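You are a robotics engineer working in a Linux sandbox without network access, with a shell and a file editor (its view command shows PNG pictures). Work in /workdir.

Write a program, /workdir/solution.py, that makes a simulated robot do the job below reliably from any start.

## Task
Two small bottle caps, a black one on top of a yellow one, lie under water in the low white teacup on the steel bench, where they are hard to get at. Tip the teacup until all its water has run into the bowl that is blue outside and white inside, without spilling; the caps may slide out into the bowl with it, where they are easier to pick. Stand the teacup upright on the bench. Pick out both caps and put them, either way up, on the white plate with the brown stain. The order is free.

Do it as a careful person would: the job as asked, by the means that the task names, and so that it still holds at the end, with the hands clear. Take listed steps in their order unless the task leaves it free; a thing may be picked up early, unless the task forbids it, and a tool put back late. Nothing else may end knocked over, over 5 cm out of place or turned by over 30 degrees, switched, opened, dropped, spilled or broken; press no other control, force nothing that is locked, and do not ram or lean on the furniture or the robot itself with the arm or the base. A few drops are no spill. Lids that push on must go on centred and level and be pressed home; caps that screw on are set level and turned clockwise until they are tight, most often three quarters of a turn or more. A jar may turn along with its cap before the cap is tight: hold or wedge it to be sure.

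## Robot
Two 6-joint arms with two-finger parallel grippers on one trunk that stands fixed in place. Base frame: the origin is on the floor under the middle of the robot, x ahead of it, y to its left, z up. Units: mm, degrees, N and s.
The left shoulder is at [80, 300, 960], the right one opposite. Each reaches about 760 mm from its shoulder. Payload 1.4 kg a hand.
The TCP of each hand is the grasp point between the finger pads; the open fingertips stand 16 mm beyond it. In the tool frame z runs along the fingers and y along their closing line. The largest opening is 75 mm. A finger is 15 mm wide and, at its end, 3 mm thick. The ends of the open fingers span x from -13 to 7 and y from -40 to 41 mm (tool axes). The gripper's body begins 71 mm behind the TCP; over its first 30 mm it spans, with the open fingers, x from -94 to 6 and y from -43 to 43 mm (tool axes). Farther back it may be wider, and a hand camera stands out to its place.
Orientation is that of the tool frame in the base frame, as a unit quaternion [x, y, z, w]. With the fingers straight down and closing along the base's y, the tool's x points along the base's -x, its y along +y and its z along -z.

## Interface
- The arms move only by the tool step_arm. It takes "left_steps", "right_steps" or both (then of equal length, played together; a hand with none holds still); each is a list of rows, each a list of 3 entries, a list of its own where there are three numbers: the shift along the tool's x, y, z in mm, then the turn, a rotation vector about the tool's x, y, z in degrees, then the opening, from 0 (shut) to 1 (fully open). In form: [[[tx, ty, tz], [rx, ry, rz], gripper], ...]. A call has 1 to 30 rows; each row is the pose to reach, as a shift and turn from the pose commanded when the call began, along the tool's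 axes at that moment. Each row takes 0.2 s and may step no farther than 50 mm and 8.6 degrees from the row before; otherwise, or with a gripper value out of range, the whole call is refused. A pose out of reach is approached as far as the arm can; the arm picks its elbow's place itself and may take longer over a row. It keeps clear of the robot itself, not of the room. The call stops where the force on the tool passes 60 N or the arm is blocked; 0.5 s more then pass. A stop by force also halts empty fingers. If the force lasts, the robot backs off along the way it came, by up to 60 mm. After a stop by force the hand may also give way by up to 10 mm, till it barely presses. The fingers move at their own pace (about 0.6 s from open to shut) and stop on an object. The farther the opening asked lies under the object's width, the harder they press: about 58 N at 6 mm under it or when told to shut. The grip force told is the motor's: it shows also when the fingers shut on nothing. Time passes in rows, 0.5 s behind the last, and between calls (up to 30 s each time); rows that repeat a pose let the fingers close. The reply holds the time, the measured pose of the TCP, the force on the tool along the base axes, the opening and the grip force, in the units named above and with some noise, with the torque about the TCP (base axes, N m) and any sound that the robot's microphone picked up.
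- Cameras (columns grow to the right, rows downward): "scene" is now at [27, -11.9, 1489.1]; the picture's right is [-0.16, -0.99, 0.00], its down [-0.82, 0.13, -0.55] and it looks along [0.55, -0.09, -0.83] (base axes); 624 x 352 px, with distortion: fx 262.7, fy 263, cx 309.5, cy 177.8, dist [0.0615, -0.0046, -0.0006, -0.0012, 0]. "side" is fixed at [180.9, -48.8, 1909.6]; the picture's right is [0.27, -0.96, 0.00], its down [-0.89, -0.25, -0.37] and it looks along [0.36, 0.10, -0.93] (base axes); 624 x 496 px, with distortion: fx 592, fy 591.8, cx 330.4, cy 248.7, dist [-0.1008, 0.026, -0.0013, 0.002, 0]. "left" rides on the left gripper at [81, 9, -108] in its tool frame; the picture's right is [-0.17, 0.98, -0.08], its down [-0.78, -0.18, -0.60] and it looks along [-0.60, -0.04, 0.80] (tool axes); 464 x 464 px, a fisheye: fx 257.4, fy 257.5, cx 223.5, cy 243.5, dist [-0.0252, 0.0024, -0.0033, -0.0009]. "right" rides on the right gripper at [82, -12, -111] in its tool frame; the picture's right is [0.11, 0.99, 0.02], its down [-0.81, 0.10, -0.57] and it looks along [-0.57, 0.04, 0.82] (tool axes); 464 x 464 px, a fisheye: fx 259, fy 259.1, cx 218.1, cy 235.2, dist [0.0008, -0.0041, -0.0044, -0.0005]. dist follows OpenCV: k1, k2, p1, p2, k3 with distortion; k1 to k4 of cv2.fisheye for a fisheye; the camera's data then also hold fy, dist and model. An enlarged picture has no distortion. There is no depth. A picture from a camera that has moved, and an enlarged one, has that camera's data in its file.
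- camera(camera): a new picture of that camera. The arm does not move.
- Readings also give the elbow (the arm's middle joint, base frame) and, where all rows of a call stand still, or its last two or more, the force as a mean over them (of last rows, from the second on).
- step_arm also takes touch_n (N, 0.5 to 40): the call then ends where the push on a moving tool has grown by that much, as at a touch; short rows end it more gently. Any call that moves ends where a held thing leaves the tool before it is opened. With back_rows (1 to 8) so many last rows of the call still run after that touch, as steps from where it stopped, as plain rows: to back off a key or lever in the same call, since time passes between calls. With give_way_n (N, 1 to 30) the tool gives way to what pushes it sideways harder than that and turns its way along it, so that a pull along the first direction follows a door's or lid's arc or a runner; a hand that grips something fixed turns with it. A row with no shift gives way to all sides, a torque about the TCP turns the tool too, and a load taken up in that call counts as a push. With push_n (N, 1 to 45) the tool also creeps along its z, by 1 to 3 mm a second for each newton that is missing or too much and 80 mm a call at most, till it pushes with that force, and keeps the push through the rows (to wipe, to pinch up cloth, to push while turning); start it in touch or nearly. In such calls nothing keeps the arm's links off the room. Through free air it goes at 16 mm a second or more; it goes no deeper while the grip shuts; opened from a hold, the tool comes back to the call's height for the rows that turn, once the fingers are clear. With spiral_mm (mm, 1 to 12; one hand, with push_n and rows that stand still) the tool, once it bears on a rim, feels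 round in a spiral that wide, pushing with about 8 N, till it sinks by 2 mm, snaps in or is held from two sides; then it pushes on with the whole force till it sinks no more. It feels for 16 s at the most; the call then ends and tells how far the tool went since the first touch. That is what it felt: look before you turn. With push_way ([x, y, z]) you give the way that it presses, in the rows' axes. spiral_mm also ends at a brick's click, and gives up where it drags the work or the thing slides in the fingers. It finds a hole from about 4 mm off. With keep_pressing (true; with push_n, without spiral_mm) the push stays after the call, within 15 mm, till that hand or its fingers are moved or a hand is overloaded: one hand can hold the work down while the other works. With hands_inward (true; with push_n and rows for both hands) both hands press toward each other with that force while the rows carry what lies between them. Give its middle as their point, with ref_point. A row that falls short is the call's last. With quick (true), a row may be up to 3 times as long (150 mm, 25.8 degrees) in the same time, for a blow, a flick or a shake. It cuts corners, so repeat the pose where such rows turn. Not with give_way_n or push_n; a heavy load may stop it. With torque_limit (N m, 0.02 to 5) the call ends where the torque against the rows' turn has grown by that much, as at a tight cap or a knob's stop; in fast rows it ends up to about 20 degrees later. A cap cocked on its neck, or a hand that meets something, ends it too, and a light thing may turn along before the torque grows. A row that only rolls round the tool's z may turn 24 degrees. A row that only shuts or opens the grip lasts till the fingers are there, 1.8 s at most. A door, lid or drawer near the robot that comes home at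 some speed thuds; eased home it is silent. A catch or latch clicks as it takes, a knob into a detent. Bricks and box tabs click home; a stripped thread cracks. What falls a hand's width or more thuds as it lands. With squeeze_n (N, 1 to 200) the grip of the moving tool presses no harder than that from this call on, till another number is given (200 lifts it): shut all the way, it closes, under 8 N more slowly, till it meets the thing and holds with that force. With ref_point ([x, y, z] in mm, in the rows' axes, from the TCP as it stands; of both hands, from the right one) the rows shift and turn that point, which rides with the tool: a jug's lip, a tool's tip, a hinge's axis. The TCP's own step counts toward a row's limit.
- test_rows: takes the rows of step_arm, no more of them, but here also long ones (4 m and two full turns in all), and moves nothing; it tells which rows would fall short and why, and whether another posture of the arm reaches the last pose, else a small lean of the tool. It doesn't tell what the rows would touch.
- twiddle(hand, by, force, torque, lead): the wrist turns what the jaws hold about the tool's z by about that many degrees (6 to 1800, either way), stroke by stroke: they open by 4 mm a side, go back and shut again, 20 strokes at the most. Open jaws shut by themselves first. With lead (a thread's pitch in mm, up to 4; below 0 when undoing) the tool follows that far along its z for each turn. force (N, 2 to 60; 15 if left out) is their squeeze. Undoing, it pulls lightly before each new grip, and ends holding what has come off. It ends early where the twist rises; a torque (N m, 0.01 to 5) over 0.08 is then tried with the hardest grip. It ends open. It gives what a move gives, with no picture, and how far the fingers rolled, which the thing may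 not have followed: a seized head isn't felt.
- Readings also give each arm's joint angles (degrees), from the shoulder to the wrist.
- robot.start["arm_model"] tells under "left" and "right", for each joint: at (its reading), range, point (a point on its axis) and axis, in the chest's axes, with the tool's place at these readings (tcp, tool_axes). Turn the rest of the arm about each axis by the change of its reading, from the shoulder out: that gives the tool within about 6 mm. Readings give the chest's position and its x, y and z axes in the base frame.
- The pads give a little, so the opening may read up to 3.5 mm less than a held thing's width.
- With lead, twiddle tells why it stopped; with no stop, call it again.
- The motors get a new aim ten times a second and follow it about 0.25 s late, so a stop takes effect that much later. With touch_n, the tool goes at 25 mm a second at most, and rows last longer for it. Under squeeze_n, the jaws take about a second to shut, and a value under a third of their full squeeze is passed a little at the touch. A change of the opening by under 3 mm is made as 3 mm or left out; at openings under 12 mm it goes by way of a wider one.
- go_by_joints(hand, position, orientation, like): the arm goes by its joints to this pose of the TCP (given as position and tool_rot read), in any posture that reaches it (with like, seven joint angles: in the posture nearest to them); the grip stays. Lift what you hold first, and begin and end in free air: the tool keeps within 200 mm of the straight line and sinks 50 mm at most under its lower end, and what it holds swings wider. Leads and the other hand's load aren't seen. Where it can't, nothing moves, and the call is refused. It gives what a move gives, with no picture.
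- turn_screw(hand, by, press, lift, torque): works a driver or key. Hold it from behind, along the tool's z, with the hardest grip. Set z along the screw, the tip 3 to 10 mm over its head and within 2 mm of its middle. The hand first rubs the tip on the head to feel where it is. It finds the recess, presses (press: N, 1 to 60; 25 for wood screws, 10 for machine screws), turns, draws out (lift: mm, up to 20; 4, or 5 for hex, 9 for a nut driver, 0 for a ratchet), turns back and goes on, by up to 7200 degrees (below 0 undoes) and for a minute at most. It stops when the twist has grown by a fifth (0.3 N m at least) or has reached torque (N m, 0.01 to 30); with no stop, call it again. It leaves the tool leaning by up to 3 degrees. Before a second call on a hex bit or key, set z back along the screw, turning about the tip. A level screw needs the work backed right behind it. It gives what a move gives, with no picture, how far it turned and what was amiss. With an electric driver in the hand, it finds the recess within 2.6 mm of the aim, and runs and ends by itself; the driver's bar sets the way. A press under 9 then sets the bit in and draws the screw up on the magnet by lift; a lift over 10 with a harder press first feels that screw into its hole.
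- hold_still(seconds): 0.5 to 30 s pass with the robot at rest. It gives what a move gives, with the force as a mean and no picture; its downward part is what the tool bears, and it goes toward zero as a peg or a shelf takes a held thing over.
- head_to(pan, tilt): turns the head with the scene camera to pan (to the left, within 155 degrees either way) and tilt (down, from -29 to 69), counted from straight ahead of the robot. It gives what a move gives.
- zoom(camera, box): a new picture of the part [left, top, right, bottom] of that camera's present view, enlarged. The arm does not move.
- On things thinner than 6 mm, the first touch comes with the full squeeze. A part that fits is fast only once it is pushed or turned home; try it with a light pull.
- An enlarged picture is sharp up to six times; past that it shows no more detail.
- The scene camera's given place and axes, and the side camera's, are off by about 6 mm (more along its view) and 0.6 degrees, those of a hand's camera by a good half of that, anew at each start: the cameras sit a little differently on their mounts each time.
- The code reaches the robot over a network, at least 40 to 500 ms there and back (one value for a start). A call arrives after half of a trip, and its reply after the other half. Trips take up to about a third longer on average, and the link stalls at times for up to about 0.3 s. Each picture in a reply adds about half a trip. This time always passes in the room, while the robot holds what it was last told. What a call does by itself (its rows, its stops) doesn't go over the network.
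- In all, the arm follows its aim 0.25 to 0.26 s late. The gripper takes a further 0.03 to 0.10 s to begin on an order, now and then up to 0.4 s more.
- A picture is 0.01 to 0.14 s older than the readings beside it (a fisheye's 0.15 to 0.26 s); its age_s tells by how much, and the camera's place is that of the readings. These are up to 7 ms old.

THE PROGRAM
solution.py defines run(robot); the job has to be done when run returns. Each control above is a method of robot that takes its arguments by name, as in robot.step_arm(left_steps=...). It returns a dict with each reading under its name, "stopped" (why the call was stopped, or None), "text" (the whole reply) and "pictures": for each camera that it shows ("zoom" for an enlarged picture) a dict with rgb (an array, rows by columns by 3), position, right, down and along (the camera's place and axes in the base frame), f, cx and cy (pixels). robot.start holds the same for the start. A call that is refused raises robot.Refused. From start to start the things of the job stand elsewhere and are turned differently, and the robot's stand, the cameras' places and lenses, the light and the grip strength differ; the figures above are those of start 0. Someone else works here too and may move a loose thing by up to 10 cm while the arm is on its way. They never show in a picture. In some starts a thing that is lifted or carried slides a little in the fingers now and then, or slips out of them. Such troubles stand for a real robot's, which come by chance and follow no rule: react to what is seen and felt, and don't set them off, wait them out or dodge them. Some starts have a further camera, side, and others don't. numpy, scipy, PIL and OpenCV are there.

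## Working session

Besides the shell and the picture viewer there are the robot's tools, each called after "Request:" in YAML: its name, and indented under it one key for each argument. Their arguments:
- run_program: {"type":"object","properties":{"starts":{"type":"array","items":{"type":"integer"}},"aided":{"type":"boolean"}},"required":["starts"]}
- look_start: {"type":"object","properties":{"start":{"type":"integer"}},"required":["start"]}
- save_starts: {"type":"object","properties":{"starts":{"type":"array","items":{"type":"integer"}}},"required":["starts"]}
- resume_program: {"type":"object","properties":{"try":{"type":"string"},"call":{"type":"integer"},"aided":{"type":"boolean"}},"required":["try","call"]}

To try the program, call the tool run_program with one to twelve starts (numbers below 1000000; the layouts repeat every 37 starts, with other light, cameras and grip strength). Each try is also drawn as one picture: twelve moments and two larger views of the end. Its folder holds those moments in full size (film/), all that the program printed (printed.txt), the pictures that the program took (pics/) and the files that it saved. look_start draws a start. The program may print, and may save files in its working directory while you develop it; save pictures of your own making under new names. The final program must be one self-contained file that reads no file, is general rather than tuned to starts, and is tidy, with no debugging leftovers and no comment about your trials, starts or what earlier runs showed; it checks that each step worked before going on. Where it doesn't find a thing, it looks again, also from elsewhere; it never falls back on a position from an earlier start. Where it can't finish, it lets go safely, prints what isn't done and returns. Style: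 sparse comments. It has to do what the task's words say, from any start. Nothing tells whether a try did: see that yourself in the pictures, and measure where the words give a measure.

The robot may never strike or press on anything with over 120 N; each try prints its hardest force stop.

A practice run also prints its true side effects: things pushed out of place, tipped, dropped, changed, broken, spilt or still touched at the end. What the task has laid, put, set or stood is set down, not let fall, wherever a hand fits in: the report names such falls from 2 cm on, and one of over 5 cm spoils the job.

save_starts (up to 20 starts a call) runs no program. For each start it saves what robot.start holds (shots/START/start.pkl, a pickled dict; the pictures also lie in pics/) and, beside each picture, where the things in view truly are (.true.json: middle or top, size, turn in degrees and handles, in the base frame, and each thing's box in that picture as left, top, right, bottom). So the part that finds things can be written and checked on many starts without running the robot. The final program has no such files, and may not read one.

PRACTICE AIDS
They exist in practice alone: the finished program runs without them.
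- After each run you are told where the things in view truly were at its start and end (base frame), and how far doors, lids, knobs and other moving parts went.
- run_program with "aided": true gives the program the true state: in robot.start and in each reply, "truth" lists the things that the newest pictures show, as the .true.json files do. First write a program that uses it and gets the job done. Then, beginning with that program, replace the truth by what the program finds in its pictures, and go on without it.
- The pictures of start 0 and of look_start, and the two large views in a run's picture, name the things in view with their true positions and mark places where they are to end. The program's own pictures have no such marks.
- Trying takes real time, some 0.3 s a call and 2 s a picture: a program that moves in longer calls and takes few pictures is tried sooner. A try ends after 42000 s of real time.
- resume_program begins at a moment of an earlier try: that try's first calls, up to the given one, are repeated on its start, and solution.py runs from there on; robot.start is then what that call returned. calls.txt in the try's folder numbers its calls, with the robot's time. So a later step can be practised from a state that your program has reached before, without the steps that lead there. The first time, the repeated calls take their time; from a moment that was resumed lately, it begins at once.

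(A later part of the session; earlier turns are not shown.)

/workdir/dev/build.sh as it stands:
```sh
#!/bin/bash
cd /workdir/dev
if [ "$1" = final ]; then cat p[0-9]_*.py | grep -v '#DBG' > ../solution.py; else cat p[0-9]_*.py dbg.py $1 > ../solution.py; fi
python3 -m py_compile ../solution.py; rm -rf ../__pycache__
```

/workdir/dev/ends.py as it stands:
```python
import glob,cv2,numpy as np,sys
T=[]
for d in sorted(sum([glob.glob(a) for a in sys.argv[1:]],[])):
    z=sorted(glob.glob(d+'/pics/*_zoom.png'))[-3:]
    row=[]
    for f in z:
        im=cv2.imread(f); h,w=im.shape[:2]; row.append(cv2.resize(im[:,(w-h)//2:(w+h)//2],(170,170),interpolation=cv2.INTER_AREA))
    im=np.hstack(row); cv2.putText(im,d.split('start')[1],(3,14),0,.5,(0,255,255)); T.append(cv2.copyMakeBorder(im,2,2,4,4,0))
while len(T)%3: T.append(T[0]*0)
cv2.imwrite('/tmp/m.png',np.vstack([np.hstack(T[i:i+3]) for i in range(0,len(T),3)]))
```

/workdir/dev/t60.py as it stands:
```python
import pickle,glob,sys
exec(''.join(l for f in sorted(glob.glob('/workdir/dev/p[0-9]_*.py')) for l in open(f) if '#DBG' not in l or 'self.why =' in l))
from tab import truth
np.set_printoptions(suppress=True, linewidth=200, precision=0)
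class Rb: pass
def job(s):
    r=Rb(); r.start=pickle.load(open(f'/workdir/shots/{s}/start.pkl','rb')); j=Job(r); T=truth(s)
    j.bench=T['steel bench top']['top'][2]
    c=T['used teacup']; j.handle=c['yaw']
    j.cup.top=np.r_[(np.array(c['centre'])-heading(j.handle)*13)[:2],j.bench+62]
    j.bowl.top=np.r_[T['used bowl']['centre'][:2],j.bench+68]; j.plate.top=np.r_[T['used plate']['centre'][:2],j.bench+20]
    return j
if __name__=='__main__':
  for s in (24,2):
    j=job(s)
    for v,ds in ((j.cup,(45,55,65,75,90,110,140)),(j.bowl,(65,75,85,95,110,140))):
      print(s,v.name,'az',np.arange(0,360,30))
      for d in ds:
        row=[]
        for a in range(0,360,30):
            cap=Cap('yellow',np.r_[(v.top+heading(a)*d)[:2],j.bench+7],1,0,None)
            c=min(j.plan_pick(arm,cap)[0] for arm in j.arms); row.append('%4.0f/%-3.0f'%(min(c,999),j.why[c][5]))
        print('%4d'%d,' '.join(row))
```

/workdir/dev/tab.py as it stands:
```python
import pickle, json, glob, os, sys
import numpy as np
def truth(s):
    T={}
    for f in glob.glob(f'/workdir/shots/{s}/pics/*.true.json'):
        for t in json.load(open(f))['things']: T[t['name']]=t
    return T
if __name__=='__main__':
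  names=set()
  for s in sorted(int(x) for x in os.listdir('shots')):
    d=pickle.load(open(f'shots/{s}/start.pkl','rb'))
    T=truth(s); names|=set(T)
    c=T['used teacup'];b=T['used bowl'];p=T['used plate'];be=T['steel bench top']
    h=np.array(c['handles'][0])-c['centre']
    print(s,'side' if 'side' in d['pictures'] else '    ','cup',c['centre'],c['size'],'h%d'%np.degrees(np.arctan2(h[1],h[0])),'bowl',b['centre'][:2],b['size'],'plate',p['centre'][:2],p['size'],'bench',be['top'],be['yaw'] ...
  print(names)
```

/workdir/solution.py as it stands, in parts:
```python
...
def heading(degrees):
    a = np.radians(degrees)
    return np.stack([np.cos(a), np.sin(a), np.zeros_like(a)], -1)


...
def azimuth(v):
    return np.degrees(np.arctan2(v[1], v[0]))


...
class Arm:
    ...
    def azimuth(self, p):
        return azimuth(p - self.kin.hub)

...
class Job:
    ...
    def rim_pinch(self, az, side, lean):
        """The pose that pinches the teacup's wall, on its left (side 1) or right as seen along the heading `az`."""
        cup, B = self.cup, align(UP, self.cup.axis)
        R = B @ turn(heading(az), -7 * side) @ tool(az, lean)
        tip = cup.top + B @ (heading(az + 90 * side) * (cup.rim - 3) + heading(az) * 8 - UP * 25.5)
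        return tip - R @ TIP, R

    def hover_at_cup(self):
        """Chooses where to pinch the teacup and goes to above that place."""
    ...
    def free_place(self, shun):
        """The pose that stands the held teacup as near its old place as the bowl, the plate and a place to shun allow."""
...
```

Request:
run_program:
  starts: [209,210,211,212,213,214,215,216]

```text
start 209: the program ran to its end; ended at 346 s after 169 calls; force stops 0; side effects: none; picture: runs/040_start209/film.png
truly, at the start (base frame, mm): used teacup middle [541.0, -185.0, 876.0], turned -92.0 degrees; used bowl middle [582.0, -409.0, 879.0], turned -83.0 degrees; steel bench top top [765.0, 240.0, 845.0], turned -92.0 degrees; drink bottle cap middle [541.0, -173.0, 871.0], turned -92.0 degrees; used plate middle [495.0, 152.0, 855.0], turned 145.0 degrees; steel bench drawer middle [596.0, 246.0, 704.0], slid to 0.0 (shut 0.0, open 605.0); used fork middle [515.0, 608.0, 856.0], turned -92.0 degrees; used paper cup middle [704.0, 230.0, 875.0], turned -113.0 degrees; used teaspoon middle [635.0, 584.0, 853.0], turned -121.0 degrees
truly, at the end (base frame, mm): used teacup middle [538.0, -187.0, 876.0], turned -94.0 degrees; used bowl middle [581.0, -409.0, 879.0], turned -84.0 degrees; steel bench top top [765.0, 240.0, 845.0], turned -92.0 degrees; drink bottle cap middle [528.0, 144.0, 858.0], turned -172.0 degrees; used plate middle [495.0, 152.0, 855.0], turned 145.0 degrees; lid middle [466.0, 161.0, 858.0], turned 112.0 degrees; used fork middle [515.0, 608.0, 856.0], turned -92.0 degrees; dish brush middle [471.0, 810.0, 865.0], turned -92.0 degrees; used teaspoon middle [635.0, 584.0, 853.0], turned -121.0 degrees
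truly, parts that move: steel bench drawer slides from 0 (shut) to 605 (open) mm: 0 at the start, 0 to 0 on the way, 0 at the end

start 210: the program ran to its end; ended at 514 s after 273 calls; force stops 0; side effects: none; picture: runs/040_start210/film.png
truly, at the start (base frame, mm): used teacup middle [492.0, -124.0, 878.0], turned -94.0 degrees; used bowl middle [400.0, -291.0, 881.0], turned 22.0 degrees; steel bench top top [730.0, 295.0, 847.0], turned -94.0 degrees; drink bottle cap middle [493.0, -112.0, 873.0], turned -94.0 degrees; used plate middle [541.0, 207.0, 857.0], turned 12.0 degrees; steel bench drawer middle [561.0, 305.0, 705.0], slid to 0.0 (shut 0.0, open 605.0); used paper cup middle [695.0, 376.0, 876.0], turned -128.0 degrees; used fork middle [492.0, 670.0, 858.0], turned -94.0 degrees; dish rack middle [868.0, -285.0, 913.0], turned -94.0 degrees; used teaspoon middle [605.0, 711.0, 854.0], turned -74.0 degrees
truly, at the end (base frame, mm): used teacup middle [485.0, -113.0, 878.0], turned -106.0 degrees; used bowl middle [405.0, -292.0, 881.0], turned 21.0 degrees; steel bench top top [730.0, 295.0, 847.0], turned -94.0 degrees; drink bottle cap middle [567.0, 209.0, 859.0], turned 68.0 degrees; used plate middle [548.0, 206.0, 857.0], turned 11.0 degrees; lid middle [510.0, 204.0, 860.0], turned 69.0 degrees; used fork middle [492.0, 670.0, 858.0], turned -94.0 degrees; dish brush middle [454.0, 873.0, 867.0], turned -94.0 degrees
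truly, parts that move: steel bench drawer slides from 0 (shut) to 605 (open) mm: 0 at the start, 0 to 0 on the way, 0 at the end; pump bottle of dish soap pump slides from 0 (shut) to 13 (open) mm: -0 at the start, -0 to -0 on the way, -0 at the end

start 211: the program ran to its end; ended at 411 s after 192 calls; force stops 0; side effects: none; picture: runs/040_start211/film.png
truly, at the start (base frame, mm): used teacup middle [532.0, -127.0, 885.0], turned -85.0 degrees; used bowl middle [539.0, -376.0, 888.0], turned -126.0 degrees; steel bench top top [704.0, 322.0, 854.0], turned -85.0 degrees; drink bottle cap middle [531.0, -115.0, 880.0], turned -85.0 degrees; used plate middle [460.0, 70.0, 864.0], turned -10.0 degrees; steel bench drawer middle [535.0, 307.0, 713.0], slid to 0.0 (shut 0.0, open 605.0); used paper cup middle [606.0, 395.0, 884.0], turned -90.0 degrees; used fork middle [412.0, 658.0, 865.0], turned -85.0 degrees; used teaspoon middle [512.0, 714.0, 862.0], turned -68.0 degrees; bread crumb middle [600.0, 675.0, 858.0], turned -19.0 degrees; bread crumb middle [588.0, 696.0, 857.0], turned -50.0 degrees; pump bottle of dish soap middle [773.0, 549.0, 923.0], turned -85.0 degrees
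truly, at the end (base frame, mm): used teacup middle [539.0, -126.0, 885.0], turned -79.0 degrees; used bowl middle [544.0, -375.0, 888.0], turned -125.0 degrees; steel bench top top [704.0, 322.0, 854.0], turned -85.0 degrees; drink bottle cap middle [479.0, 51.0, 867.0], turned -164.0 degrees; used plate middle [461.0, 71.0, 864.0], turned -10.0 degrees; used fork middle [412.0, 658.0, 865.0], turned -85.0 degrees; dish brush middle [345.0, 853.0, 874.0], turned -85.0 degrees; used teaspoon middle [512.0, 714.0, 862.0], turned -68.0 degrees; used paper cup middle [606.0, 395.0, 884.0], turned -90.0 degrees; bread crumb middle [588.0, 696.0, 857.0], turned -50.0 degrees; bread crumb middle [600.0, 675.0, 858.0], turned -19.0 degrees
truly, parts that move: steel bench drawer slides from 0 (shut) to 605 (open) mm: 0 at the start, 0 to 0 on the way, 0 at the end

start 212: the program ran to its end; ended at 258 s after 127 calls; force stops 0; side effects: none; picture: runs/040_start212/film.png
truly, at the start (base frame, mm): used teacup middle [499.0, -147.0, 891.0], turned -95.0 degrees; used bowl middle [481.0, -395.0, 894.0], turned 32.0 degrees; steel bench top top [747.0, 265.0, 860.0], turned -95.0 degrees; drink bottle cap middle [500.0, -135.0, 886.0], turned -95.0 degrees; used plate middle [520.0, 66.0, 870.0], turned 132.0 degrees; steel bench drawer middle [578.0, 280.0, 718.0], slid to 0.0 (shut 0.0, open 605.0); used paper cup middle [657.0, 371.0, 889.0], turned -118.0 degrees; used fork middle [518.0, 646.0, 871.0], turned -95.0 degrees; used teaspoon middle [641.0, 621.0, 867.0], turned -87.0 degrees; water bottle middle [757.0, 511.0, 966.0], turned -147.0 degrees
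truly, at the end (base frame, mm): used teacup middle [497.0, -147.0, 891.0], turned -102.0 degrees; used bowl middle [482.0, -395.0, 894.0], turned 32.0 degrees; steel bench top top [747.0, 265.0, 860.0], turned -95.0 degrees; drink bottle cap middle [536.0, 45.0, 872.0], turned 70.0 degrees; used plate middle [520.0, 66.0, 870.0], turned 132.0 degrees; lid middle [489.0, 78.0, 872.0], turned 126.0 degrees; used fork middle [518.0, 646.0, 871.0], turned -95.0 degrees; dish brush middle [485.0, 850.0, 879.0], turned -95.0 degrees
truly, parts that move: steel bench drawer slides from 0 (shut) to 605 (open) mm: 0 at the start, 0 to 0 on the way, 0 at the end

start 213: the program ran to its end; ended at 388 s after 185 calls; force stops 0; side effects: none; picture: runs/040_start213/film.png
truly, at the start (base frame, mm): used teacup middle [545.0, -112.0, 884.0], turned -85.0 degrees; used bowl middle [621.0, -345.0, 887.0], turned -172.0 degrees; steel bench top top [715.0, 338.0, 853.0], turned -85.0 degrees; drink bottle cap middle [544.0, -100.0, 880.0], turned -85.0 degrees; used plate middle [574.0, 171.0, 863.0], turned -54.0 degrees; used paper cup middle [597.0, 368.0, 883.0], turned -79.0 degrees; steel bench drawer middle [546.0, 322.0, 712.0], slid to 0.0 (shut 0.0, open 605.0); used fork middle [421.0, 672.0, 864.0], turned -85.0 degrees; bread crumb middle [563.0, 635.0, 857.0], turned 11.0 degrees; used teaspoon middle [497.0, 733.0, 861.0], turned -93.0 degrees
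truly, at the end (base frame, mm): used teacup middle [556.0, -104.0, 884.0], turned -76.0 degrees; used bowl middle [627.0, -354.0, 887.0], turned -171.0 degrees; steel bench top top [715.0, 338.0, 853.0], turned -85.0 degrees; drink bottle cap middle [570.0, 130.0, 866.0], turned -95.0 degrees; used plate middle [577.0, 172.0, 863.0], turned -57.0 degrees; lid middle [578.0, 197.0, 866.0], turned -167.0 degrees; used fork middle [421.0, 672.0, 864.0], turned -85.0 degrees; used teaspoon middle [497.0, 733.0, 861.0], turned -93.0 degrees; dish brush middle [353.0, 867.0, 873.0], turned -85.0 degrees; used paper cup middle [597.0, 368.0, 883.0], turned -79.0 degrees
truly, parts that move: steel bench drawer slides from 0 (shut) to 605 (open) mm: 0 at the start, 0 to 0 on the way, 0 at the end; dryer start button slides from 0 (shut) to 4 (open) mm: -0 at the start, -0 to -0 on the way, -0 at the end; pump bottle of dish soap pump slides from 0 (shut) to 13 (open) mm: -0 at the start, -0 to -0 on the way, -0 at the end

start 214: the program ran to its end; ended at 324 s after 165 calls; force stops 0; side effects: none; picture: runs/040_start214/film.png
truly, at the start (base frame, mm): used teacup middle [560.0, -64.0, 889.0], turned -86.0 degrees; used bowl middle [515.0, -307.0, 892.0], turned -60.0 degrees; steel bench top top [739.0, 382.0, 858.0], turned -86.0 degrees; drink bottle cap middle [559.0, -52.0, 884.0], turned -86.0 degrees; used plate middle [542.0, 225.0, 868.0], turned -81.0 degrees; steel bench drawer middle [570.0, 370.0, 717.0], slid to 0.0 (shut 0.0, open 605.0); used paper cup middle [682.0, 478.0, 888.0], turned -110.0 degrees; used fork middle [453.0, 722.0, 869.0], turned -86.0 degrees
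truly, at the end (base frame, mm): used teacup middle [559.0, -64.0, 889.0], turned -89.0 degrees; used bowl middle [516.0, -307.0, 892.0], turned -61.0 degrees; steel bench top top [739.0, 382.0, 858.0], turned -86.0 degrees; drink bottle cap middle [545.0, 254.0, 871.0], turned -114.0 degrees; used plate middle [542.0, 227.0, 868.0], turned -81.0 degrees; lid middle [543.0, 190.0, 871.0], turned -72.0 degrees; used fork middle [453.0, 722.0, 869.0], turned -86.0 degrees; used teaspoon middle [540.0, 776.0, 865.0], turned -120.0 degrees; dish brush middle [389.0, 918.0, 878.0], turned -86.0 degrees
truly, parts that move: steel bench drawer slides from 0 (shut) to 605 (open) mm: 0 at the start, 0 to 0 on the way, 0 at the end; pump bottle of dish soap pump slides from 0 (shut) to 13 (open) mm: -0 at the start, -0 to -0 on the way, -0 at the end

start 215: the program ran to its end; ended at 323 s after 150 calls; force stops 0; side effects: none; picture: runs/040_start215/film.png
truly, at the start (base frame, mm): used teacup middle [495.0, -200.0, 877.0], turned -89.0 degrees; used bowl middle [505.0, -373.0, 880.0], turned 114.0 degrees; steel bench top top [699.0, 235.0, 846.0], turned -89.0 degrees; drink bottle cap middle [495.0, -188.0, 872.0], turned -89.0 degrees; used plate middle [605.0, 115.0, 856.0], turned -107.0 degrees; steel bench drawer middle [529.0, 232.0, 705.0], slid to 0.0 (shut 0.0, open 605.0); used paper cup middle [643.0, 347.0, 876.0], turned -29.0 degrees; used fork middle [432.0, 591.0, 857.0], turned -89.0 degrees; used teaspoon middle [502.0, 592.0, 853.0], turned -89.0 degrees; bread crumb middle [606.0, 554.0, 850.0], turned 35.0 degrees; bread crumb middle [610.0, 616.0, 849.0], turned -54.0 degrees; bread crumb middle [623.0,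 644.0, 850.0], turned 38.0 degrees; pump bottle of dish soap middle [784.0, 457.0, 915.0], turned -89.0 degrees; pump bottle of dish soap pump middle [784.0, 466.0, 1005.0], slid to -0.0 (shut 0.0, open 13.0)
truly, at the end (base frame, mm): used teacup middle [490.0, -207.0, 877.0], turned -99.0 degrees; used bowl middle [511.0, -371.0, 880.0], turned 115.0 degrees; steel bench top top [699.0, 235.0, 846.0], turned -89.0 degrees; drink bottle cap middle [612.0, 110.0, 858.0], turned -90.0 degrees; used plate middle [605.0, 115.0, 856.0], turned -107.0 degrees; lid middle [561.0, 130.0, 859.0], turned 46.0 degrees; used fork middle [432.0, 591.0, 857.0], turned -89.0 degrees; dish brush middle [378.0, 790.0, 866.0], turned -89.0 degrees; used teaspoon middle [502.0, 592.0, 853.0], turned -89.0 degrees; sponge middle [498.0, 792.0, 863.0]; bread crumb middle [606.0, 554.0, 850.0], turned 35.0 degrees; bread crumb middle [610.0, 616.0, 849.0], turned -54.0 degrees
truly, parts that move: steel bench drawer slides from 0 (shut) to 605 (open) mm: 0 at the start, 0 to 0 on the way, 0 at the end; pump bottle of dish soap pump slides from 0 (shut) to 13 (open) mm: -0 at the start, -0 to -0 on the way, -0 at the end

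start 216: the program ran to its end; ended at 352 s after 162 calls; force stops 0; side effects: none; picture: runs/040_start216/film.png
truly, at the start (base frame, mm): used teacup middle [489.0, -106.0, 883.0], turned -83.0 degrees; used bowl middle [552.0, -358.0, 886.0], turned -64.0 degrees; steel bench top top [649.0, 348.0, 852.0], turned -83.0 degrees; drink bottle cap middle [488.0, -94.0, 878.0], turned -83.0 degrees; used plate middle [524.0, 167.0, 862.0], turned -160.0 degrees; used paper cup middle [533.0, 412.0, 882.0], turned -94.0 degrees; steel bench drawer middle [481.0, 328.0, 711.0], slid to 0.0 (shut 0.0, open 605.0); used fork middle [348.0, 675.0, 863.0], turned -83.0 degrees; water bottle middle [605.0, 603.0, 959.0], turned 151.0 degrees; used teaspoon middle [453.0, 695.0, 859.0], turned -120.0 degrees; return tray middle [809.0, 292.0, 863.0], turned -61.0 degrees; pump bottle of dish soap middle [712.0, 577.0, 921.0], turned -83.0 degrees; bread crumb middle [535.0, 697.0, 856.0], turned -17.0 degrees; used mug middle [810.0, 447.0, 904.0], turned -41.0 degrees; bread crumb middle [522.0, 718.0, 855.0], turned -48.0 degrees; pump bottle of dish soap pump middle [711.0, 587.0, 1011.0], slid to -0.0 (shut 0.0, open 13.0)
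truly, at the end (base frame, mm): used teacup middle [487.0, -106.0, 883.0], turned -89.0 degrees; used bowl middle [552.0, -357.0, 886.0], turned -65.0 degrees; steel bench top top [649.0, 348.0, 852.0], turned -83.0 degrees; drink bottle cap middle [520.0, 197.0, 864.0], turned -176.0 degrees; used plate middle [524.0, 167.0, 862.0], turned -160.0 degrees; lid middle [536.0, 141.0, 865.0], turned 11.0 degrees; used fork middle [348.0, 675.0, 863.0], turned -83.0 degrees; used teaspoon middle [453.0, 695.0, 859.0], turned -120.0 degrees; used paper cup middle [533.0, 412.0, 882.0], turned -94.0 degrees; dish brush middle [275.0, 868.0, 872.0], turned -83.0 degrees; water bottle middle [605.0, 603.0, 959.0], turned 151.0 degrees; sponge middle [394.0, 882.0, 869.0]
truly, parts that move: steel bench drawer slides from 0 (shut) to 605 (open) mm: 0 at the start, 0 to 0 on the way, 0 at the end; pump bottle of dish soap pump slides from 0 (shut) to 13 (open) mm: -0 at the start, -0 to -0 on the way, -0 at the end
```

```bash
cd /workdir; grep -c INJECT runs/040_*/log.txt | tr '\n' ' '; for d in runs/040_*; do grep 'caps plate' $d/log.txt | tail -1; done; cd dev && ./build.sh final && cd .. && md5sum solution.py && diff dev/bak6/solution.py solution.py; grep -n 'dbg\|open(\|pickle\|INJECT' solution.py; python3 -m pyflakes solution.py 2>&1 | head; python3 dev/ends.py 'runs/040_*'; python3 -c "
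import random; r=random.SystemRandom(); print([r.randrange(1000,1000000) for _ in range(24)])"
```

```text
runs/040_start209/log.txt:2 runs/040_start210/log.txt:2 runs/040_start211/log.txt:2 runs/040_start212/log.txt:1 runs/040_start213/log.txt:1 runs/040_start214/log.txt:2 runs/040_start215/log.txt:2 runs/040_start216/log.txt:2 53 caps plate yellow [-28.5   7. ] full 1.00 cov 0.00; black [29.5 -8.2] full 0.96 cov 0.00;
79 caps plate yellow [-40.4  -3.4] full 0.96 cov 0.00; black [16.5  0.5] full 0.94 cov 0.00;
58 caps plate yellow [10.8 40.6] full 0.98 cov 0.00; black [ 15.  -20.5] full 0.95 cov 0.00;
40 caps plate yellow [-31.5  11.5] full 1.00 cov 0.00; black [ 13.1 -21. ] full 0.96 cov 0.00;
56 caps plate yellow [-1.  24.5] full 0.98 cov 0.00; black [ -9.5 -42.5] full 0.98 cov 0.00;
52 caps plate yellow [ -1.6 -38.8] full 1.02 cov 0.00; black [-0.8 26.1] full 0.96 cov 0.00;
47 caps plate yellow [-45.6  13.6] full 0.98 cov 0.00; black [ 4.5 -5.5] full 0.95 cov 0.00;
51 caps plate yellow [ 10. -26.] full 1.01 cov 0.00; black [-6.5 28.5] full 0.97 cov 0.00;
001d57fa555f5b900407976b306bdc32  solution.py
654c654
<         self.bench = self.handle = self.first_view = None
---
>         self.bench = self.handle = self.first_view = self.cup_home = None
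944,945c944,945
<     def free_place(self):
<         """The pose that stands the held teacup as near its old place as the bowl and the plate now allow."""
---
>     def free_place(self, shun):
>         """The pose that stands the held teacup as near its old place as the bowl, the plate and a place to shun allow."""
952a953,955
>         if shun is not None:
>             toward_edge = np.abs(tops - self.cup_home)[:, 0]
>             cost += 3 * np.maximum(60 - flat_distance(outside, shun).min(1), 0) + 20 * np.maximum(toward_edge - 50, 0)
955c958
<     def stand_cup(self):
---
>     def stand_cup(self, shun=None):
957c960
<         p, R = self.free_place()
---
>         p, R = self.free_place(shun)
985a989,1000
>     def shift_cup(self, place):
>         """Stands the empty teacup clear of a place."""
>         self.use(self.arms[0])
>         for play in (2.2, 2.2, 6, 10):
>             taken = self.take_cup(play)
>             if self.held is not None:
>                 self.stand_cup(place if taken else None)
>             self.survey_all()
>             if taken and self.cup.upright():
>                 return
>         raise Trouble('the teacup could not be stood aside')
> 
1002a1018
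>             wall_between = self.overlap(placed(TIP + grid([0], np.linspace(-0.5, 0.5, 7) * opening, [0]), p, R), 5) > 50
1004c1020
<             free = np.minimum(arm.margin(p, R), arm.margin(p + UP * 24, R))
---
>             free = np.minimum(arm.margin(p, R), arm.margin(p + UP * 24, R)) * ~wall_between
1111c1127
<         elif width > EMPTY_GAP and (cap.fullness < 0.72 or cap.vessel is plate):
---
>         elif width > EMPTY_GAP and (cap.fullness < 0.72 or cap.vessel is not self.bowl):
1133a1150
>         p = np.r_[place[:2], plate.level(place) + 20] - R @ TIP
1135c1152
<         def room(way):
---
>         def ease(way):
1137c1154,1155
<             return min([95 - np.hypot(*landing[:2])] + [flat_distance(landing, cap) for cap in laid])
---
>             room = min([95 - np.hypot(*landing[:2])] + [flat_distance(landing, cap) for cap in laid])
>             return room + 5 * min(arm.margin(p - way * 26 + UP * 22, R), 0)
1139,1140c1157
<         way = max((heading(az), heading(az + 180)), key=room)
<         p = np.r_[place[:2], plate.level(place) + 20] - R @ TIP
---
>         way = max((heading(az), heading(az + 180)), key=ease)
1176a1194,1202
>     def dropped_caps(self, colours):
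>         """A cap on the bench; the teacup is stood aside if it is in the way or may be hiding the cap."""
>         cup, caps = self.cup, self.caps_on_bench(colours)
>         place = caps[0].place if caps else cup.top + heading(azimuth(cup.top)) * 15
>         if flat_distance(cup.top + cup_points(cup, self.handle), place).min() > 28:
>             return caps
>         self.shift_cup(place)
>         return self.caps_on_bench(colours)
> 
1191c1217
<                 return caps or self.caps_on_bench(colours)
---
>                 return caps or self.dropped_caps(colours)
1200c1226
<             askew = [cap.colour for cap in laid if piled or cap.fullness < 0.82 or cap.colour in fallen]
---
>             askew = [cap.colour for cap in laid if piled or cap.fullness < 0.89 or cap.colour in fallen]
1225a1252
>         self.cup_home = self.cup.top
python3.13: No module named pyflakes
[825572, 40421, 266925, 448492, 155102, 241464, 109164, 463678, 813615, 310932, 764238, 102144, 102064, 232603, 219790, 957103, 261149, 768229, 986878, 615021, 290125, 528697, 565751, 300709]
```

View /tmp/m.png

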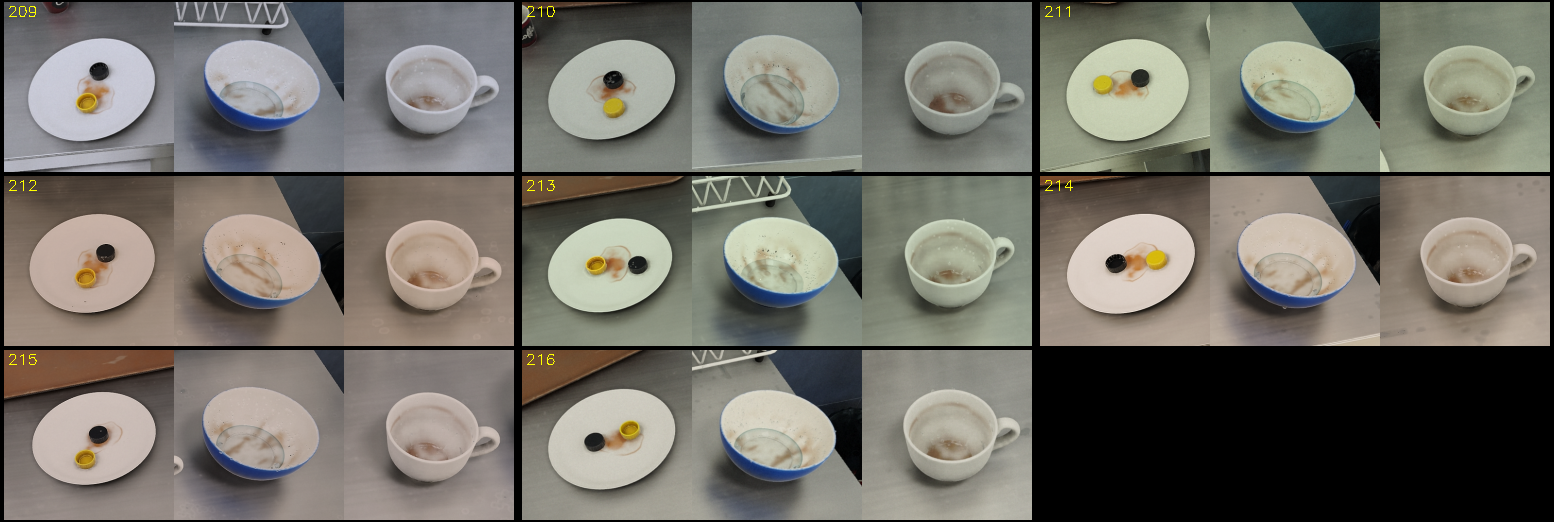

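```bash
cd /workdir/dev && cat > t62.py <<'E'
from t60 import *
for s in (15,24,6,22):
    j=job(s); cup=j.cup; j.cup_home=cup.top; j.travel=lambda *a:True; out=[]
    for k in range(3):
        j.held=None; j.hover_at_cup(); p,R=j.rim_pinch(*j.grasp); j.held=(R.T@(cup.top-p),R.T)
        q,_=j.free_place(cup.top+heading(azimuth(cup.top))*15); cup.top=q+R@j.held[0]; out.append(cup.top-j.cup_home)
    print(s,*out)
E
python3 t62.py; md5sum ../solution.py
```

```text
15 [-48.  80.   0.] [-48. -16.   0.] [ -48. -112.    0.]
24 [-48.  72.   0.] [-48. -24.   0.] [ -48. -120.    0.]
6 [-40. -88.   0.] [ -48. -184.    0.] [   0. -280.    0.]
22 [-40. -88.   0.] [-24. -96.   0.] [  -8. -104.    0.]
001d57fa555f5b900407976b306bdc32  ../solution.py
```

Request:
run_program:
  starts: [825572,40421,266925,448492,155102,241464,109164,463678,813615,310932,764238,102144]

```text
start 825572: the program ran to its end; ended at 193 s after 94 calls; force stops 0; side effects: none; picture: runs/041_start825572/film.png
truly, at the start (base frame, mm): used teacup middle [545.0, -112.0, 884.0], turned -85.0 degrees; used bowl middle [621.0, -345.0, 887.0], turned -172.0 degrees; steel bench top top [715.0, 338.0, 853.0], turned -85.0 degrees; drink bottle cap middle [544.0, -100.0, 879.0], turned -85.0 degrees; used plate middle [574.0, 171.0, 863.0], turned -54.0 degrees; used paper cup middle [597.0, 368.0, 883.0], turned -79.0 degrees; steel bench drawer middle [546.0, 322.0, 712.0], slid to 0.0 (shut 0.0, open 605.0); used fork middle [421.0, 672.0, 864.0], turned -85.0 degrees; bread crumb middle [563.0, 635.0, 857.0], turned 11.0 degrees; used teaspoon middle [497.0, 733.0, 861.0], turned -93.0 degrees
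truly, at the end (base frame, mm): used teacup middle [550.0, -119.0, 884.0], turned -81.0 degrees; used bowl middle [621.0, -344.0, 887.0], turned -172.0 degrees; steel bench top top [715.0, 338.0, 853.0], turned -85.0 degrees; drink bottle cap middle [533.0, 173.0, 866.0], turned 69.0 degrees; used plate middle [575.0, 172.0, 863.0], turned -54.0 degrees; lid middle [577.0, 140.0, 866.0], turned 97.0 degrees; used fork middle [421.0, 672.0, 864.0], turned -85.0 degrees; used teaspoon middle [497.0, 733.0, 861.0], turned -93.0 degrees; bread crumb middle [563.0, 635.0, 857.0], turned 11.0 degrees; used paper cup middle [597.0, 368.0, 883.0], turned -79.0 degrees; bread crumb middle [596.0, 711.0, 856.0], turned -49.0 degrees
truly, parts that move: steel bench drawer slides from 0 (shut) to 605 (open) mm: 0 at the start, 0 to 0 on the way, 0 at the end

start 40421: the program ran to its end; ended at 256 s after 112 calls; force stops 0; side effects: something was spilt; picture: runs/041_start40421/film.png
truly, at the start (base frame, mm): used teacup middle [568.0, -84.0, 874.0], turned -85.0 degrees; used bowl middle [595.0, -259.0, 877.0], turned 85.0 degrees; steel bench top top [744.0, 364.0, 843.0], turned -85.0 degrees; drink bottle cap middle [567.0, -72.0, 869.0], turned -85.0 degrees; used plate middle [463.0, 163.0, 853.0], turned 68.0 degrees; steel bench drawer middle [575.0, 350.0, 702.0], slid to 0.0 (shut 0.0, open 605.0); used paper cup middle [719.0, 447.0, 873.0], turned -72.0 degrees; used fork middle [455.0, 702.0, 854.0], turned -85.0 degrees; used teaspoon middle [579.0, 686.0, 850.0], turned -45.0 degrees
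truly, at the end (base frame, mm): used teacup middle [578.0, -75.0, 874.0], turned -80.0 degrees; used bowl middle [596.0, -259.0, 877.0], turned 85.0 degrees; steel bench top top [744.0, 364.0, 843.0], turned -85.0 degrees; drink bottle cap middle [468.0, 129.0, 855.0], turned -103.0 degrees; used plate middle [463.0, 163.0, 853.0], turned 68.0 degrees; lid middle [433.0, 172.0, 856.0], turned -159.0 degrees; used fork middle [455.0, 702.0, 854.0], turned -85.0 degrees; used teaspoon middle [579.0, 686.0, 850.0], turned -45.0 degrees
truly, parts that move: steel bench drawer slides from 0 (shut) to 605 (open) mm: 0 at the start, 0 to 0 on the way, 0 at the end

start 266925: the program ran to its end; ended at 211 s after 92 calls; force stops 0; side effects: none; picture: runs/041_start266925/film.png
truly, at the start (base frame, mm): used teacup middle [536.0, -114.0, 890.0], turned -86.0 degrees; used bowl middle [623.0, -291.0, 893.0], turned 130.0 degrees; steel bench top top [719.0, 330.0, 859.0], turned -86.0 degrees; drink bottle cap middle [535.0, -102.0, 885.0], turned -86.0 degrees; used plate middle [464.0, 143.0, 869.0], turned 152.0 degrees; steel bench drawer middle [550.0, 319.0, 718.0], slid to 0.0 (shut 0.0, open 605.0); used paper cup middle [627.0, 346.0, 889.0], turned -51.0 degrees; used fork middle [435.0, 673.0, 870.0], turned -86.0 degrees; water bottle middle [683.0, 592.0, 966.0], turned -20.0 degrees; used teaspoon middle [529.0, 723.0, 867.0], turned -84.0 degrees; bread crumb middle [623.0, 685.0, 863.0], turned -20.0 degrees; cleaning pail handle middle [478.0, 275.0, 448.0], turned to 93.0 degrees (shut 93.0, open -93.0)
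truly, at the end (base frame, mm): used teacup middle [535.0, -116.0, 890.0], turned -91.0 degrees; used bowl middle [624.0, -291.0, 893.0], turned 129.0 degrees; steel bench top top [719.0, 330.0, 859.0], turned -86.0 degrees; drink bottle cap middle [444.0, 158.0, 872.0], turned -130.0 degrees; used plate middle [464.0, 143.0, 869.0], turned 152.0 degrees; used fork middle [435.0, 673.0, 870.0], turned -86.0 degrees; dish brush middle [372.0, 869.0, 879.0], turned -86.0 degrees; used teaspoon middle [529.0, 723.0, 867.0], turned -84.0 degrees
truly, parts that move: steel bench drawer slides from 0 (shut) to 605 (open) mm: 0 at the start, 0 to 0 on the way, 0 at the end; cleaning pail handle turns from 93 (shut) to -93 (open) degrees: 93 at the start, 93 to 93 on the way, 93 at the end

start 448492: the program ran to its end; ended at 211 s after 93 calls; force stops 0; side effects: none; picture: runs/041_start448492/film.png
truly, at the start (base frame, mm): used teacup middle [475.0, -52.0, 881.0], turned -97.0 degrees; used bowl middle [548.0, -239.0, 884.0], turned 43.0 degrees; steel bench top top [735.0, 352.0, 850.0], turned -97.0 degrees; drink bottle cap middle [476.0, -40.0, 877.0], turned -97.0 degrees; used plate middle [507.0, 232.0, 860.0], turned 13.0 degrees; steel bench drawer middle [567.0, 372.0, 709.0], slid to 0.0 (shut 0.0, open 605.0); used paper cup middle [677.0, 473.0, 880.0], turned -109.0 degrees; used fork middle [519.0, 740.0, 861.0], turned -97.0 degrees
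truly, at the end (base frame, mm): used teacup middle [473.0, -53.0, 881.0], turned -99.0 degrees; used bowl middle [548.0, -239.0, 884.0], turned 43.0 degrees; steel bench top top [735.0, 352.0, 850.0], turned -97.0 degrees; drink bottle cap middle [467.0, 227.0, 863.0], turned -120.0 degrees; used plate middle [507.0, 233.0, 860.0], turned 14.0 degrees; lid middle [521.0, 208.0, 863.0], turned 141.0 degrees; used fork middle [519.0, 740.0, 861.0], turned -97.0 degrees; used teaspoon middle [588.0, 732.0, 857.0], turned -97.0 degrees
truly, parts that move: steel bench drawer slides from 0 (shut) to 605 (open) mm: 0 at the start, 0 to 0 on the way, 0 at the end; dryer start button slides from 0 (shut) to 4 (open) mm: -0 at the start, -0 to -0 on the way, -0 at the end

start 155102: the program ran to its end; ended at 238 s after 94 calls; force stops 0; side effects: none; picture: runs/041_start155102/film.png
truly, at the start (base frame, mm): used teacup middle [539.0, -89.0, 883.0], turned -88.0 degrees; used bowl middle [557.0, -312.0, 886.0], turned 56.0 degrees; steel bench top top [735.0, 350.0, 852.0], turned -88.0 degrees; drink bottle cap middle [539.0, -77.0, 878.0], turned -88.0 degrees; used plate middle [563.0, 168.0, 862.0], turned 145.0 degrees; used paper cup middle [625.0, 372.0, 881.0], turned -140.0 degrees; steel bench drawer middle [566.0, 344.0, 710.0], slid to 0.0 (shut 0.0, open 605.0); used fork middle [439.0, 663.0, 863.0], turned -119.0 degrees; used teaspoon middle [547.0, 651.0, 859.0], turned -87.0 degrees; bread crumb middle [615.0, 686.0, 855.0], turned 96.0 degrees
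truly, at the end (base frame, mm): used teacup middle [536.0, -90.0, 883.0], turned -96.0 degrees; used bowl middle [560.0, -311.0, 886.0], turned 56.0 degrees; steel bench top top [735.0, 350.0, 852.0], turned -88.0 degrees; drink bottle cap middle [525.0, 185.0, 864.0], turned 82.0 degrees; used plate middle [563.0, 168.0, 862.0], turned 145.0 degrees; used fork middle [439.0, 663.0, 863.0], turned -119.0 degrees; used teaspoon middle [547.0, 651.0, 859.0], turned -87.0 degrees; dish brush middle [406.0, 899.0, 872.0], turned -88.0 degrees
truly, parts that move: steel bench drawer slides from 0 (shut) to 605 (open) mm: 0 at the start, 0 to 0 on the way, 0 at the end

start 241464: the program ran to its end; ended at 184 s after 93 calls; force stops 0; side effects: none; picture: runs/041_start241464/film.png
truly, at the start (base frame, mm): used teacup middle [470.0, -63.0, 886.0], turned -95.0 degrees; used bowl middle [491.0, -280.0, 889.0], turned 41.0 degrees; steel bench top top [721.0, 347.0, 855.0], turned -95.0 degrees; drink bottle cap middle [471.0, -52.0, 881.0], turned -95.0 degrees; used plate middle [439.0, 149.0, 865.0], turned -146.0 degrees; steel bench drawer middle [552.0, 363.0, 713.0], slid to 0.0 (shut 0.0, open 605.0); used paper cup middle [632.0, 392.0, 884.0], turned -40.0 degrees; used fork middle [495.0, 730.0, 866.0], turned -95.0 degrees
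truly, at the end (base frame, mm): used teacup middle [478.0, -62.0, 886.0], turned -89.0 degrees; used bowl middle [495.0, -281.0, 889.0], turned 40.0 degrees; steel bench top top [721.0, 347.0, 855.0], turned -95.0 degrees; drink bottle cap middle [406.0, 153.0, 867.0], turned 150.0 degrees; used plate middle [439.0, 149.0, 865.0], turned -146.0 degrees; lid middle [440.0, 108.0, 868.0], turned 129.0 degrees; used fork middle [495.0, 730.0, 866.0], turned -95.0 degrees; used paper cup middle [632.0, 392.0, 884.0], turned -40.0 degrees
truly, parts that move: steel bench drawer slides from 0 (shut) to 605 (open) mm: 0 at the start, 0 to 0 on the way, 0 at the end

start 109164: the program ran to its end; ended at 201 s after 91 calls; force stops 0; side effects: none; picture: runs/041_start109164/film.png
truly, at the start (base frame, mm): used teacup middle [495.0, -127.0, 883.0], turned -94.0 degrees; used bowl middle [533.0, -388.0, 886.0], turned 23.0 degrees; steel bench top top [736.0, 289.0, 852.0], turned -94.0 degrees; drink bottle cap middle [496.0, -115.0, 878.0], turned -94.0 degrees; used plate middle [491.0, 138.0, 862.0], turned -44.0 degrees; steel bench drawer middle [567.0, 301.0, 711.0], slid to 0.0 (shut 0.0, open 605.0); used paper cup middle [713.0, 407.0, 882.0], turned -74.0 degrees; used fork middle [501.0, 667.0, 863.0], turned -94.0 degrees; used teaspoon middle [611.0, 660.0, 859.0], turned -82.0 degrees; dish rack middle [830.0, -299.0, 912.0], turned -93.0 degrees
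truly, at the end (base frame, mm): used teacup middle [508.0, -121.0, 883.0], turned -90.0 degrees; used bowl middle [534.0, -388.0, 886.0], turned 23.0 degrees; steel bench top top [736.0, 289.0, 852.0], turned -94.0 degrees; drink bottle cap middle [499.0, 105.0, 865.0], turned 97.0 degrees; used plate middle [491.0, 138.0, 862.0], turned -44.0 degrees; used fork middle [501.0, 667.0, 863.0], turned -94.0 degrees; dish brush middle [465.0, 870.0, 872.0], turned -94.0 degrees; used teaspoon middle [611.0, 660.0, 859.0], turned -82.0 degrees
truly, parts that move: steel bench drawer slides from 0 (shut) to 605 (open) mm: 0 at the start, 0 to 0 on the way, 0 at the end; dryer start button slides from 0 (shut) to 4 (open) mm: -0 at the start, -0 to -0 on the way, -0 at the end

start 463678: the program ran to its end; ended at 188 s after 96 calls; force stops 0; side effects: none; picture: runs/041_start463678/film.png
truly, at the start (base frame, mm): used teacup middle [489.0, -106.0, 883.0], turned -83.0 degrees; used bowl middle [552.0, -358.0, 886.0], turned -64.0 degrees; steel bench top top [649.0, 348.0, 852.0], turned -83.0 degrees; drink bottle cap middle [488.0, -94.0, 878.0], turned -83.0 degrees; used plate middle [524.0, 167.0, 862.0], turned -160.0 degrees; used paper cup middle [533.0, 412.0, 882.0], turned -94.0 degrees; steel bench drawer middle [481.0, 328.0, 711.0], slid to 0.0 (shut 0.0, open 605.0); used fork middle [348.0, 675.0, 863.0], turned -83.0 degrees; water bottle middle [605.0, 603.0, 959.0], turned 151.0 degrees; used teaspoon middle [453.0, 695.0, 859.0], turned -120.0 degrees; return tray middle [809.0, 292.0, 863.0], turned -61.0 degrees; pump bottle of dish soap middle [712.0, 577.0, 921.0], turned -83.0 degrees; bread crumb middle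 [535.0, 697.0, 856.0], turned -17.0 degrees; used mug middle [810.0, 447.0, 904.0], turned -41.0 degrees; bread crumb middle [522.0, 718.0, 855.0], turned -48.0 degrees; pump bottle of dish soap pump middle [711.0, 587.0, 1011.0], slid to -0.0 (shut 0.0, open 13.0)
truly, at the end (base frame, mm): used teacup middle [493.0, -105.0, 883.0], turned -83.0 degrees; used bowl middle [552.0, -358.0, 886.0], turned -64.0 degrees; steel bench top top [649.0, 348.0, 852.0], turned -83.0 degrees; drink bottle cap middle [503.0, 187.0, 864.0], turned -102.0 degrees; used plate middle [524.0, 167.0, 862.0], turned -160.0 degrees; lid middle [533.0, 137.0, 865.0], turned 147.0 degrees; used fork middle [348.0, 675.0, 863.0], turned -83.0 degrees; used teaspoon middle [453.0, 695.0, 859.0], turned -120.0 degrees; used paper cup middle [533.0, 412.0, 882.0], turned -94.0 degrees; dish brush middle [275.0, 868.0, 872.0], turned -83.0 degrees; water bottle middle [605.0, 603.0, 959.0], turned 151.0 degrees; bread crumb middle [535.0, 697.0, 856.0], turned -17.0 degrees; bread crumb middle [522.0, 718.0, 855.0], turned -48.0 degrees; bread crumb middle [538.0, 723.0, 855.0], turned 39.0 degrees; bread crumb middle [533.0, 747.0, 856.0], turned 44.0 degrees; sponge middle [394.0, 882.0, 869.0]
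truly, parts that move: steel bench drawer slides from 0 (shut) to 605 (open) mm: 0 at the start, 0 to 0 on the way, 0 at the end; pump bottle of dish soap pump slides from 0 (shut) to 13 (open) mm: -0 at the start, -0 to -0 on the way, -0 at the end

start 813615: the program ran to its end; ended at 201 s after 90 calls; force stops 0; side effects: none; picture: runs/041_start813615/film.png
truly, at the start (base frame, mm): used teacup middle [519.0, -134.0, 882.0], turned -92.0 degrees; used bowl middle [528.0, -428.0, 885.0], turned 55.0 degrees; steel bench top top [748.0, 289.0, 851.0], turned -92.0 degrees; drink bottle cap middle [520.0, -122.0, 877.0], turned -92.0 degrees; used plate middle [440.0, 44.0, 861.0], turned 178.0 degrees; used paper cup middle [644.0, 305.0, 881.0], turned -87.0 degrees; steel bench drawer middle [578.0, 296.0, 710.0], slid to 0.0 (shut 0.0, open 605.0); used fork middle [502.0, 660.0, 862.0], turned -92.0 degrees; used teaspoon middle [629.0, 669.0, 859.0], turned -116.0 degrees
truly, at the end (base frame, mm): used teacup middle [528.0, -129.0, 882.0], turned -86.0 degrees; used bowl middle [538.0, -428.0, 885.0], turned 58.0 degrees; steel bench top top [748.0, 289.0, 851.0], turned -92.0 degrees; drink bottle cap middle [459.0, 24.0, 864.0], turned -69.0 degrees; used plate middle [440.0, 44.0, 861.0], turned 178.0 degrees; lid middle [422.0, 66.0, 864.0], turned -134.0 degrees; used fork middle [502.0, 660.0, 862.0], turned -92.0 degrees; dish brush middle [460.0, 862.0, 871.0], turned -92.0 degrees; used teaspoon middle [629.0, 669.0, 859.0], turned -116.0 degrees
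truly, parts that move: steel bench drawer slides from 0 (shut) to 605 (open) mm: 0 at the start, 0 to 0 on the way, 0 at the end; dryer start button slides from 0 (shut) to 4 (open) mm: -0 at the start, -0 to -0 on the way, -0 at the end

start 310932: the program ran to its end; ended at 173 s after 91 calls; force stops 0; side effects: none; picture: runs/041_start310932/film.png
truly, at the start (base frame, mm): used teacup middle [481.0, -138.0, 881.0], turned -97.0 degrees; used bowl middle [387.0, -301.0, 884.0], turned -86.0 degrees; steel bench top top [741.0, 267.0, 850.0], turned -97.0 degrees; drink bottle cap middle [483.0, -126.0, 876.0], turned -97.0 degrees; used plate middle [535.0, 69.0, 860.0], turned -97.0 degrees; used paper cup middle [655.0, 372.0, 879.0], turned -93.0 degrees; steel bench drawer middle [572.0, 287.0, 709.0], slid to 0.0 (shut 0.0, open 605.0); used fork middle [523.0, 655.0, 861.0], turned -97.0 degrees
truly, at the end (base frame, mm): used teacup middle [484.0, -140.0, 881.0], turned -97.0 degrees; used bowl middle [393.0, -303.0, 884.0], turned -86.0 degrees; steel bench top top [741.0, 267.0, 850.0], turned -97.0 degrees; drink bottle cap middle [524.0, 28.0, 862.0], turned -65.0 degrees; used plate middle [535.0, 69.0, 860.0], turned -97.0 degrees; used fork middle [523.0, 655.0, 861.0], turned -97.0 degrees; used teaspoon middle [617.0, 621.0, 857.0], turned -117.0 degrees; dish brush middle [497.0, 859.0, 870.0], turned -97.0 degrees
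truly, parts that move: steel bench drawer slides from 0 (shut) to 605 (open) mm: 0 at the start, 0 to 0 on the way, 0 at the end

start 764238: the program ran to its end; ended at 188 s after 94 calls; force stops 0; side effects: none; picture: runs/041_start764238/film.png
truly, at the start (base frame, mm): used teacup middle [560.0, -111.0, 876.0], turned -84.0 degrees; used bowl middle [568.0, -384.0, 879.0], turned 28.0 degrees; steel bench top top [722.0, 341.0, 845.0], turned -84.0 degrees; drink bottle cap middle [558.0, -99.0, 871.0], turned -84.0 degrees; used plate middle [610.0, 191.0, 855.0], turned -9.0 degrees; steel bench drawer middle [554.0, 323.0, 704.0], slid to 0.0 (shut 0.0, open 605.0); used paper cup middle [624.0, 425.0, 874.0], turned -89.0 degrees; used fork middle [424.0, 670.0, 856.0], turned -84.0 degrees; used teaspoon middle [518.0, 690.0, 852.0], turned -107.0 degrees; bread crumb middle [569.0, 688.0, 849.0], turned -48.0 degrees
truly, at the end (base frame, mm): used teacup middle [555.0, -115.0, 876.0], turned -92.0 degrees; used bowl middle [570.0, -380.0, 879.0], turned 29.0 degrees; steel bench top top [722.0, 341.0, 845.0], turned -84.0 degrees; drink bottle cap middle [563.0, 189.0, 857.0], turned -16.0 degrees; used plate middle [609.0, 194.0, 855.0], turned -11.0 degrees; lid middle [598.0, 148.0, 858.0], turned -44.0 degrees; used fork middle [424.0, 670.0, 856.0], turned -84.0 degrees; used teaspoon middle [518.0, 690.0, 852.0], turned -107.0 degrees; dish brush middle [352.0, 864.0, 865.0], turned -84.0 degrees; bread crumb middle [569.0, 688.0, 849.0], turned -48.0 degrees; used paper cup middle [624.0, 425.0, 874.0], turned -89.0 degrees
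truly, parts that move: steel bench drawer slides from 0 (shut) to 605 (open) mm: 0 at the start, 0 to 0 on the way, 0 at the end

start 102144: the program ran to its end; ended at 236 s after 98 calls; force stops 0; side effects: none; picture: runs/041_start102144/film.png
truly, at the start (base frame, mm): used teacup middle [541.0, -185.0, 876.0], turned -92.0 degrees; used bowl middle [582.0, -409.0, 879.0], turned -83.0 degrees; steel bench top top [765.0, 240.0, 845.0], turned -92.0 degrees; drink bottle cap middle [541.0, -173.0, 871.0], turned -92.0 degrees; used plate middle [495.0, 152.0, 855.0], turned 145.0 degrees; steel bench drawer middle [596.0, 246.0, 704.0], slid to 0.0 (shut 0.0, open 605.0); used fork middle [515.0, 608.0, 856.0], turned -92.0 degrees; used paper cup middle [704.0, 230.0, 875.0], turned -113.0 degrees; used teaspoon middle [635.0, 584.0, 853.0], turned -121.0 degrees
truly, at the end (base frame, mm): used teacup middle [540.0, -186.0, 876.0], turned -96.0 degrees; used bowl middle [581.0, -410.0, 879.0], turned -83.0 degrees; steel bench top top [765.0, 240.0, 845.0], turned -92.0 degrees; drink bottle cap middle [502.0, 125.0, 858.0], turned 142.0 degrees; used plate middle [492.0, 156.0, 855.0], turned 143.0 degrees; lid middle [451.0, 152.0, 858.0], turned -173.0 degrees; used fork middle [515.0, 608.0, 856.0], turned -92.0 degrees; dish brush middle [471.0, 810.0, 865.0], turned -92.0 degrees; used teaspoon middle [635.0, 584.0, 853.0], turned -121.0 degrees
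truly, parts that move: steel bench drawer slides from 0 (shut) to 605 (open) mm: 0 at the start, 0 to 0 on the way, 0 at the end
```

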